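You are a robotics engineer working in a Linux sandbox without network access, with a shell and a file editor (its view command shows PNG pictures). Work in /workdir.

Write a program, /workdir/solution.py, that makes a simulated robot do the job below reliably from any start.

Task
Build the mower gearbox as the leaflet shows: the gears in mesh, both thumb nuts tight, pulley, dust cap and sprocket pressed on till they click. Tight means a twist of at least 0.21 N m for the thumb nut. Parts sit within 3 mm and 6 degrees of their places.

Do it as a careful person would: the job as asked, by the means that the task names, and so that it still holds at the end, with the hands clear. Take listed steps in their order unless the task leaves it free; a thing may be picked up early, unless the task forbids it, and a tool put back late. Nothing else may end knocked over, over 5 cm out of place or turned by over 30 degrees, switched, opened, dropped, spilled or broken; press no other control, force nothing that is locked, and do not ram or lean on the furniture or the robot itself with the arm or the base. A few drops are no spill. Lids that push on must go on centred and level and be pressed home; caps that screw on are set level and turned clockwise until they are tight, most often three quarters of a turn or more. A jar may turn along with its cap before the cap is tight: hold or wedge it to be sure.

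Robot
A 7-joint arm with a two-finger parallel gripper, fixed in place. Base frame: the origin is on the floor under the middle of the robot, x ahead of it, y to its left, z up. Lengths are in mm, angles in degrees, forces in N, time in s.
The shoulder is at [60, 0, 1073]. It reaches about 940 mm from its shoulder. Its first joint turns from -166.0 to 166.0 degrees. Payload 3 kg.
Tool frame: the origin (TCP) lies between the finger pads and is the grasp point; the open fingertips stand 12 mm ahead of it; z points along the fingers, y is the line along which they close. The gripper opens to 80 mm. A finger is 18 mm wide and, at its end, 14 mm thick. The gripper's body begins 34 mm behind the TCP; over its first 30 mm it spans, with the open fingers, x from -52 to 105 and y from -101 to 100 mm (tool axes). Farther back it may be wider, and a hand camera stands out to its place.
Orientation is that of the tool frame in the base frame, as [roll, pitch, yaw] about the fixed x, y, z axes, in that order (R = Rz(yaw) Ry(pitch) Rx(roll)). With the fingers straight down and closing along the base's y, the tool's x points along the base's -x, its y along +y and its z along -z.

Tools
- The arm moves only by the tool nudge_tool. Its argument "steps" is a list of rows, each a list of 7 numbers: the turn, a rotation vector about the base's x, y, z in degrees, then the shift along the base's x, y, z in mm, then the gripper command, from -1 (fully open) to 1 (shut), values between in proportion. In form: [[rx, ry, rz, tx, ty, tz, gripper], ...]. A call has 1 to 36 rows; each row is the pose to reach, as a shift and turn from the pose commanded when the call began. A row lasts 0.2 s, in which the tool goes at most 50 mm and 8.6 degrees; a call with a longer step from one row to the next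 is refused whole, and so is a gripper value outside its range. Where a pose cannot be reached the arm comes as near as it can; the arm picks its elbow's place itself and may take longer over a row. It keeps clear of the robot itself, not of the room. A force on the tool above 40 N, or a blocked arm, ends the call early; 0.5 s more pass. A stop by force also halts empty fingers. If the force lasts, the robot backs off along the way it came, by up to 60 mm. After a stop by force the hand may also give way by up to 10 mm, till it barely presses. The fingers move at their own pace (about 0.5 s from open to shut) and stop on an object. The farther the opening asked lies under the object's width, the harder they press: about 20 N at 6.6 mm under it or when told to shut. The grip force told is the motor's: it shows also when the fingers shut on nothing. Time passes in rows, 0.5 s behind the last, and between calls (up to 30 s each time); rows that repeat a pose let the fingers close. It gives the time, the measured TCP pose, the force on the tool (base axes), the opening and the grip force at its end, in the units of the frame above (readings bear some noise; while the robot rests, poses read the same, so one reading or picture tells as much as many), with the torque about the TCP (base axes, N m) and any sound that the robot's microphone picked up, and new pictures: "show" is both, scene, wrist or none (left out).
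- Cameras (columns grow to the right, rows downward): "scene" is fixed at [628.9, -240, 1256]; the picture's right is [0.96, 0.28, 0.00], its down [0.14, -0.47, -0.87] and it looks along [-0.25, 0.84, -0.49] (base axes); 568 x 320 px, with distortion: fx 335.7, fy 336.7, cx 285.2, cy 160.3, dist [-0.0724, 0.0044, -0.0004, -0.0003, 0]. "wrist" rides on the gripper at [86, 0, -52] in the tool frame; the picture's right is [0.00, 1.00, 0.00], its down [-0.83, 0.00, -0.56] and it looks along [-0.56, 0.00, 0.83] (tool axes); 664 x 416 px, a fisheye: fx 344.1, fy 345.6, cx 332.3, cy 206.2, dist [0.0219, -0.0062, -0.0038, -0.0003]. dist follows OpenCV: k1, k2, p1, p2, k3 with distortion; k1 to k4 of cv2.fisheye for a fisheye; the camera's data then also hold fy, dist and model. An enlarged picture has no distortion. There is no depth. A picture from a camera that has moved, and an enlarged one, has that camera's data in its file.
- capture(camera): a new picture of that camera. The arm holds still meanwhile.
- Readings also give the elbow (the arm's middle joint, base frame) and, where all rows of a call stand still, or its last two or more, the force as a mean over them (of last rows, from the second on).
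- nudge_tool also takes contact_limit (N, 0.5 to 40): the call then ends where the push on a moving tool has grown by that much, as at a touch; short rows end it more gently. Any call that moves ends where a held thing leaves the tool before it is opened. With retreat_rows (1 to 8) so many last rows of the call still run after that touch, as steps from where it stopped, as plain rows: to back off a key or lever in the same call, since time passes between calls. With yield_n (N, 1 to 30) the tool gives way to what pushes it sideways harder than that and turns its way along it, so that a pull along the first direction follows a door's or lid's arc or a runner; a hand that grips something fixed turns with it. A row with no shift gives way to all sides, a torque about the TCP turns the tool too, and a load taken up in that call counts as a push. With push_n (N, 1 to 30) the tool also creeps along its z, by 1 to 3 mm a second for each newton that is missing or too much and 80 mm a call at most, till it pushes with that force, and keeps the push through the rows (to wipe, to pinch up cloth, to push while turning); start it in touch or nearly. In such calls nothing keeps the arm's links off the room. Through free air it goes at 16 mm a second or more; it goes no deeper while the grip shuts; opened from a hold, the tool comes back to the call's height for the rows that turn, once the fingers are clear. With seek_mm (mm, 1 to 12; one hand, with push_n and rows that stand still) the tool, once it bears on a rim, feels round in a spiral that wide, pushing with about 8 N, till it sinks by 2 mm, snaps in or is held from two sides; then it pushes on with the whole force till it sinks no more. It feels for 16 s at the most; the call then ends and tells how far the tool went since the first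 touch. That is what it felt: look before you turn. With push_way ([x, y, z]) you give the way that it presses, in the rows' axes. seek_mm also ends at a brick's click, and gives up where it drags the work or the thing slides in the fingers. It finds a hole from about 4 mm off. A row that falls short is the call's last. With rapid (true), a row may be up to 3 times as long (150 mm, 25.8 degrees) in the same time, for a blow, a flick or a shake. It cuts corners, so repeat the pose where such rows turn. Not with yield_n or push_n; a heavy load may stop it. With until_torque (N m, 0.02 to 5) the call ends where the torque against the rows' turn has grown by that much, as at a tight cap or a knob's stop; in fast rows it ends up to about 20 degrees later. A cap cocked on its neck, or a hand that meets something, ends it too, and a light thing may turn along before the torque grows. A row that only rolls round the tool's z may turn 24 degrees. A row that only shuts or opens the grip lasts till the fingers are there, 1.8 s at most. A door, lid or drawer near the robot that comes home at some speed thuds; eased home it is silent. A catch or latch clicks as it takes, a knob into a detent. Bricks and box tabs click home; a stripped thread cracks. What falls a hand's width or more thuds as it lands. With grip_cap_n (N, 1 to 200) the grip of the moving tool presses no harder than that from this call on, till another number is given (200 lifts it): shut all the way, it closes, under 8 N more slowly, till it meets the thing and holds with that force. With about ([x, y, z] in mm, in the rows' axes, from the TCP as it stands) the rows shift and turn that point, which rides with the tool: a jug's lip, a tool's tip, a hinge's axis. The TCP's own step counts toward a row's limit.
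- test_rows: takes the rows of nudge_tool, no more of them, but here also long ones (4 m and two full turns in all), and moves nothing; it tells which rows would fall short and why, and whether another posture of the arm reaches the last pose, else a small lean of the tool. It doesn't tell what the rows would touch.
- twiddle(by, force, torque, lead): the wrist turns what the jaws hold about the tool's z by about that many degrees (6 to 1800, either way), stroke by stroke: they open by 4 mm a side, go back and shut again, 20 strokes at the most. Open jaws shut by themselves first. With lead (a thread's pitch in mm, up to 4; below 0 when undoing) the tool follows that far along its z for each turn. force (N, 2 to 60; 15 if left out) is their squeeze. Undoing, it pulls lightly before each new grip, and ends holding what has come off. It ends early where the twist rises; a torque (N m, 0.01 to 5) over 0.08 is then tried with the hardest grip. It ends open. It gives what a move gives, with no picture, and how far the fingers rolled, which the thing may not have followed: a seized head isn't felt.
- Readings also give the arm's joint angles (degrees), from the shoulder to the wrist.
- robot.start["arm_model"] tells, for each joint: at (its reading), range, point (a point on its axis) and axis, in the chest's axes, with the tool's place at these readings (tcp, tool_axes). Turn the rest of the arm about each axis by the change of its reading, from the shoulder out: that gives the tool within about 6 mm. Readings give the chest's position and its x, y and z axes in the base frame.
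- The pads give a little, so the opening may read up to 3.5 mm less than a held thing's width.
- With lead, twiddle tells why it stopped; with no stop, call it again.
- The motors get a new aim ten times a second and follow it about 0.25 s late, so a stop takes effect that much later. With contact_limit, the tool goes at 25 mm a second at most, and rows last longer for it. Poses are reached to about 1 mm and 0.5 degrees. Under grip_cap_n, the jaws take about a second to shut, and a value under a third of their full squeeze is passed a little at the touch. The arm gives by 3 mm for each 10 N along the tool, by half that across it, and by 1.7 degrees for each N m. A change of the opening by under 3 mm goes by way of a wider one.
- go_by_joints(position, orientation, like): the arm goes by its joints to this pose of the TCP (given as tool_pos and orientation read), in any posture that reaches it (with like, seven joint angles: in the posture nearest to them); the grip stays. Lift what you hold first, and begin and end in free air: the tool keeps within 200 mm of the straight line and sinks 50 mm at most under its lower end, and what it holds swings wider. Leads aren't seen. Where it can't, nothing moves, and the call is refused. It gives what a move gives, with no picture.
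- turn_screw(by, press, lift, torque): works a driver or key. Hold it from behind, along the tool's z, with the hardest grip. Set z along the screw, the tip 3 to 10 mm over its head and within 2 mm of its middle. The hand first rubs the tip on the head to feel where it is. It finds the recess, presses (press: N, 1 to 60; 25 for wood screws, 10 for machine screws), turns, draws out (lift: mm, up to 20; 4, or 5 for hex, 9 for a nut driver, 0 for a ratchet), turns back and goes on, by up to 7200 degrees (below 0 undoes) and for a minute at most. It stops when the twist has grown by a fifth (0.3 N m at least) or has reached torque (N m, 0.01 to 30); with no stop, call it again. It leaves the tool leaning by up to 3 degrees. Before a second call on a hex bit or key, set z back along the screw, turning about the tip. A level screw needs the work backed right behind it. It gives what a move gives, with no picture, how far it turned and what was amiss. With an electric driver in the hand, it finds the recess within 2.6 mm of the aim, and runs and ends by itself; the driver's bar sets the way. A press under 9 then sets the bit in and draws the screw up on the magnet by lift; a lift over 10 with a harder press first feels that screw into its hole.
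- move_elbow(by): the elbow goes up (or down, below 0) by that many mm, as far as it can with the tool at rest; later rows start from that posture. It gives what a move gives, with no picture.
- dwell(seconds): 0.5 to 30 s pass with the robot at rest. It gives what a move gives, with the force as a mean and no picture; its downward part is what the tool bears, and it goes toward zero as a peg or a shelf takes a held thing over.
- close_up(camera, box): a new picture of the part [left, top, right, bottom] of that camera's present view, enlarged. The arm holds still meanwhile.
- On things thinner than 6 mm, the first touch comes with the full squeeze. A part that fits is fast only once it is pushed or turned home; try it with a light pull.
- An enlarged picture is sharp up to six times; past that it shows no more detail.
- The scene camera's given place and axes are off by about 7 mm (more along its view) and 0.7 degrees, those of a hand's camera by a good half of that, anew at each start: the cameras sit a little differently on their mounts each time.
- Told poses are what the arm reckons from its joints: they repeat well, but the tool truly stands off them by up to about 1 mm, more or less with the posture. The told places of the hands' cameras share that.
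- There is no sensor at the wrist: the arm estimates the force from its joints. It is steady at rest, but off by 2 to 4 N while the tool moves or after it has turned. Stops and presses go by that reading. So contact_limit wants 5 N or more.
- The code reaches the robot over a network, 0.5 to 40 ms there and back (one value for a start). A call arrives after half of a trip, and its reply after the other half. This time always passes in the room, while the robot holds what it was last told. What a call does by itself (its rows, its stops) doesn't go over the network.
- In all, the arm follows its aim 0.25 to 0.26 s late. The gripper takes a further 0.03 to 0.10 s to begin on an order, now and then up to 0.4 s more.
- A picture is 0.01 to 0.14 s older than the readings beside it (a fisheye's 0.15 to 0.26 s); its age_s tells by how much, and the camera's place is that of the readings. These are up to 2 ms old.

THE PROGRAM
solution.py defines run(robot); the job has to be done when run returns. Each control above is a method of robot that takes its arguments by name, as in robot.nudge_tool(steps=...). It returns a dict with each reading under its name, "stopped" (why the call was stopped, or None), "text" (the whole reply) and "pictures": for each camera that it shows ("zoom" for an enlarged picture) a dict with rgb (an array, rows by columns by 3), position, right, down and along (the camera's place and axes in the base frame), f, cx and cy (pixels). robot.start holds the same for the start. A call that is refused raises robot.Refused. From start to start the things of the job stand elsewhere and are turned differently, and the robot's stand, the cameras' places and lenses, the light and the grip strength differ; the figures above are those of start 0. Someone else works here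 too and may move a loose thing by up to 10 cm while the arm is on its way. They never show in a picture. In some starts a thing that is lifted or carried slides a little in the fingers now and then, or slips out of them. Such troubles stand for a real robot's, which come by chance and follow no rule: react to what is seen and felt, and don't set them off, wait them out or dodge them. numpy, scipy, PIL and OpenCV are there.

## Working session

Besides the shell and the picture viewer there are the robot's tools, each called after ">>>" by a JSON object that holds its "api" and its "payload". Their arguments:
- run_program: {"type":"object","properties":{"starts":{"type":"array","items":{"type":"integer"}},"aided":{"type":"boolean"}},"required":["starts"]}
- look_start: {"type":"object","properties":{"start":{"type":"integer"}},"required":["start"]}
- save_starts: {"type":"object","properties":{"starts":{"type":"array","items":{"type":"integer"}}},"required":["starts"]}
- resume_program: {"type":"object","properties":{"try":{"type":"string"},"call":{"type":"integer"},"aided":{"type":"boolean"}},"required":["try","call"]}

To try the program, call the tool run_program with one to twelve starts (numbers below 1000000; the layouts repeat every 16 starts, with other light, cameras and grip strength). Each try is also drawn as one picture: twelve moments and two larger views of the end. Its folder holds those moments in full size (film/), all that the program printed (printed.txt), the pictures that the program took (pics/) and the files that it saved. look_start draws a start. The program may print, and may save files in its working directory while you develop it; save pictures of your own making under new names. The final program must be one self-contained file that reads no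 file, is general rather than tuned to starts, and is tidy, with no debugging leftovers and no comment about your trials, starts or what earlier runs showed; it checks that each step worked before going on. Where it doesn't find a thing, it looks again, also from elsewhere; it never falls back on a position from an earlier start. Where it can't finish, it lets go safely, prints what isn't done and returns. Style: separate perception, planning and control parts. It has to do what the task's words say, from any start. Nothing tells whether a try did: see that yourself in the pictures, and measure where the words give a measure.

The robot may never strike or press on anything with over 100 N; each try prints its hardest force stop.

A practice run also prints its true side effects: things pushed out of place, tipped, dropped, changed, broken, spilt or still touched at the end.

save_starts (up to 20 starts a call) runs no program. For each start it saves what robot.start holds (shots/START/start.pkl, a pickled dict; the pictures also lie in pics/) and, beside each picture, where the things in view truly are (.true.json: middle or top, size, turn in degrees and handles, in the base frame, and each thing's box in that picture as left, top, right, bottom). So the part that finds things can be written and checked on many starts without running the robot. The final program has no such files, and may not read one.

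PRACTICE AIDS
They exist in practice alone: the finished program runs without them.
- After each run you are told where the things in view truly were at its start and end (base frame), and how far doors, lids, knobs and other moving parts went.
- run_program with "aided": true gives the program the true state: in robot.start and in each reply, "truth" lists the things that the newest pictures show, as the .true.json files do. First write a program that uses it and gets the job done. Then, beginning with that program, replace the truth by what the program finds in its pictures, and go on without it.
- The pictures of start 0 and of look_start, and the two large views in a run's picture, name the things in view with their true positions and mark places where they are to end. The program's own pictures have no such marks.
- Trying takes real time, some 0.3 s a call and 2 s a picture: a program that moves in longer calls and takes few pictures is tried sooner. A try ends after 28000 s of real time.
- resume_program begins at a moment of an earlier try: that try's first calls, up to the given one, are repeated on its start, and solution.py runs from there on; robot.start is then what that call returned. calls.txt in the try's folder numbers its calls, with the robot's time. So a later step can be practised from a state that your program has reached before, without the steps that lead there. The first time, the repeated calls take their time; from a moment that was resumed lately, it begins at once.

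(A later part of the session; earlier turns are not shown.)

View /workdir/v/end.png

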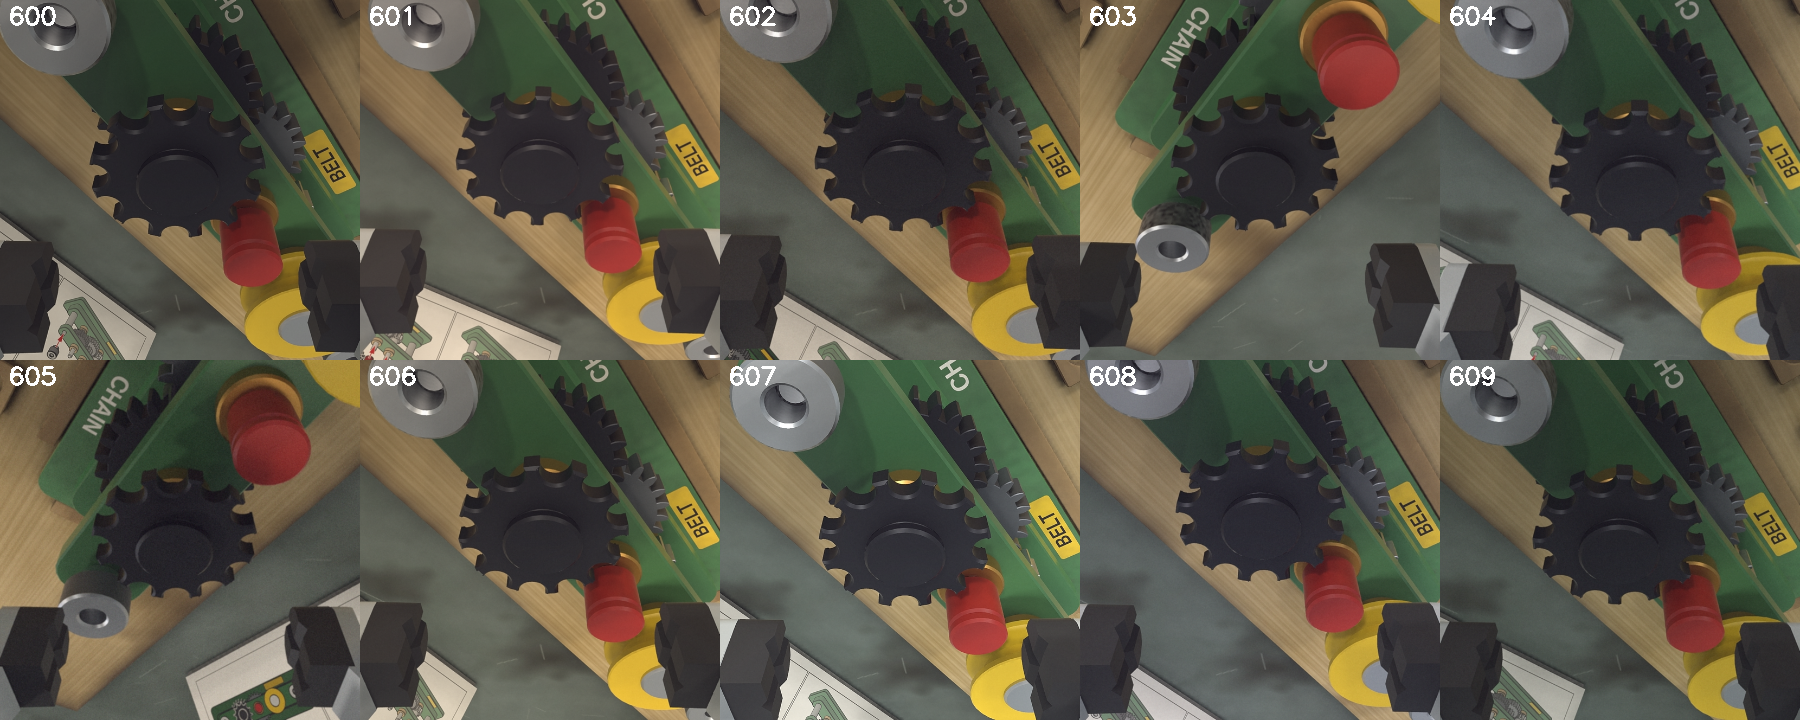

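View /workdir/runs/028_start605/film.png

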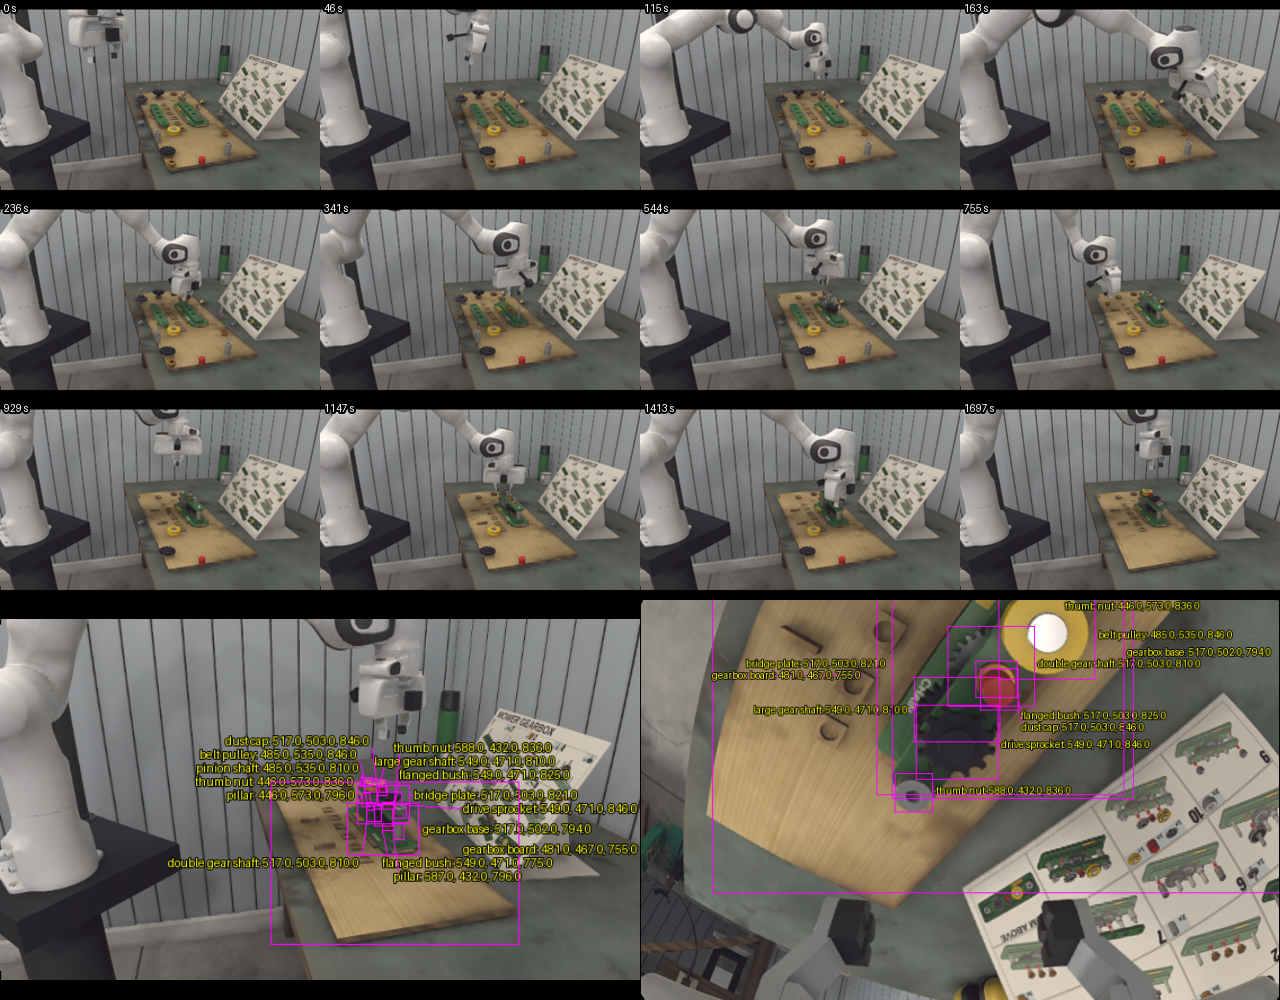

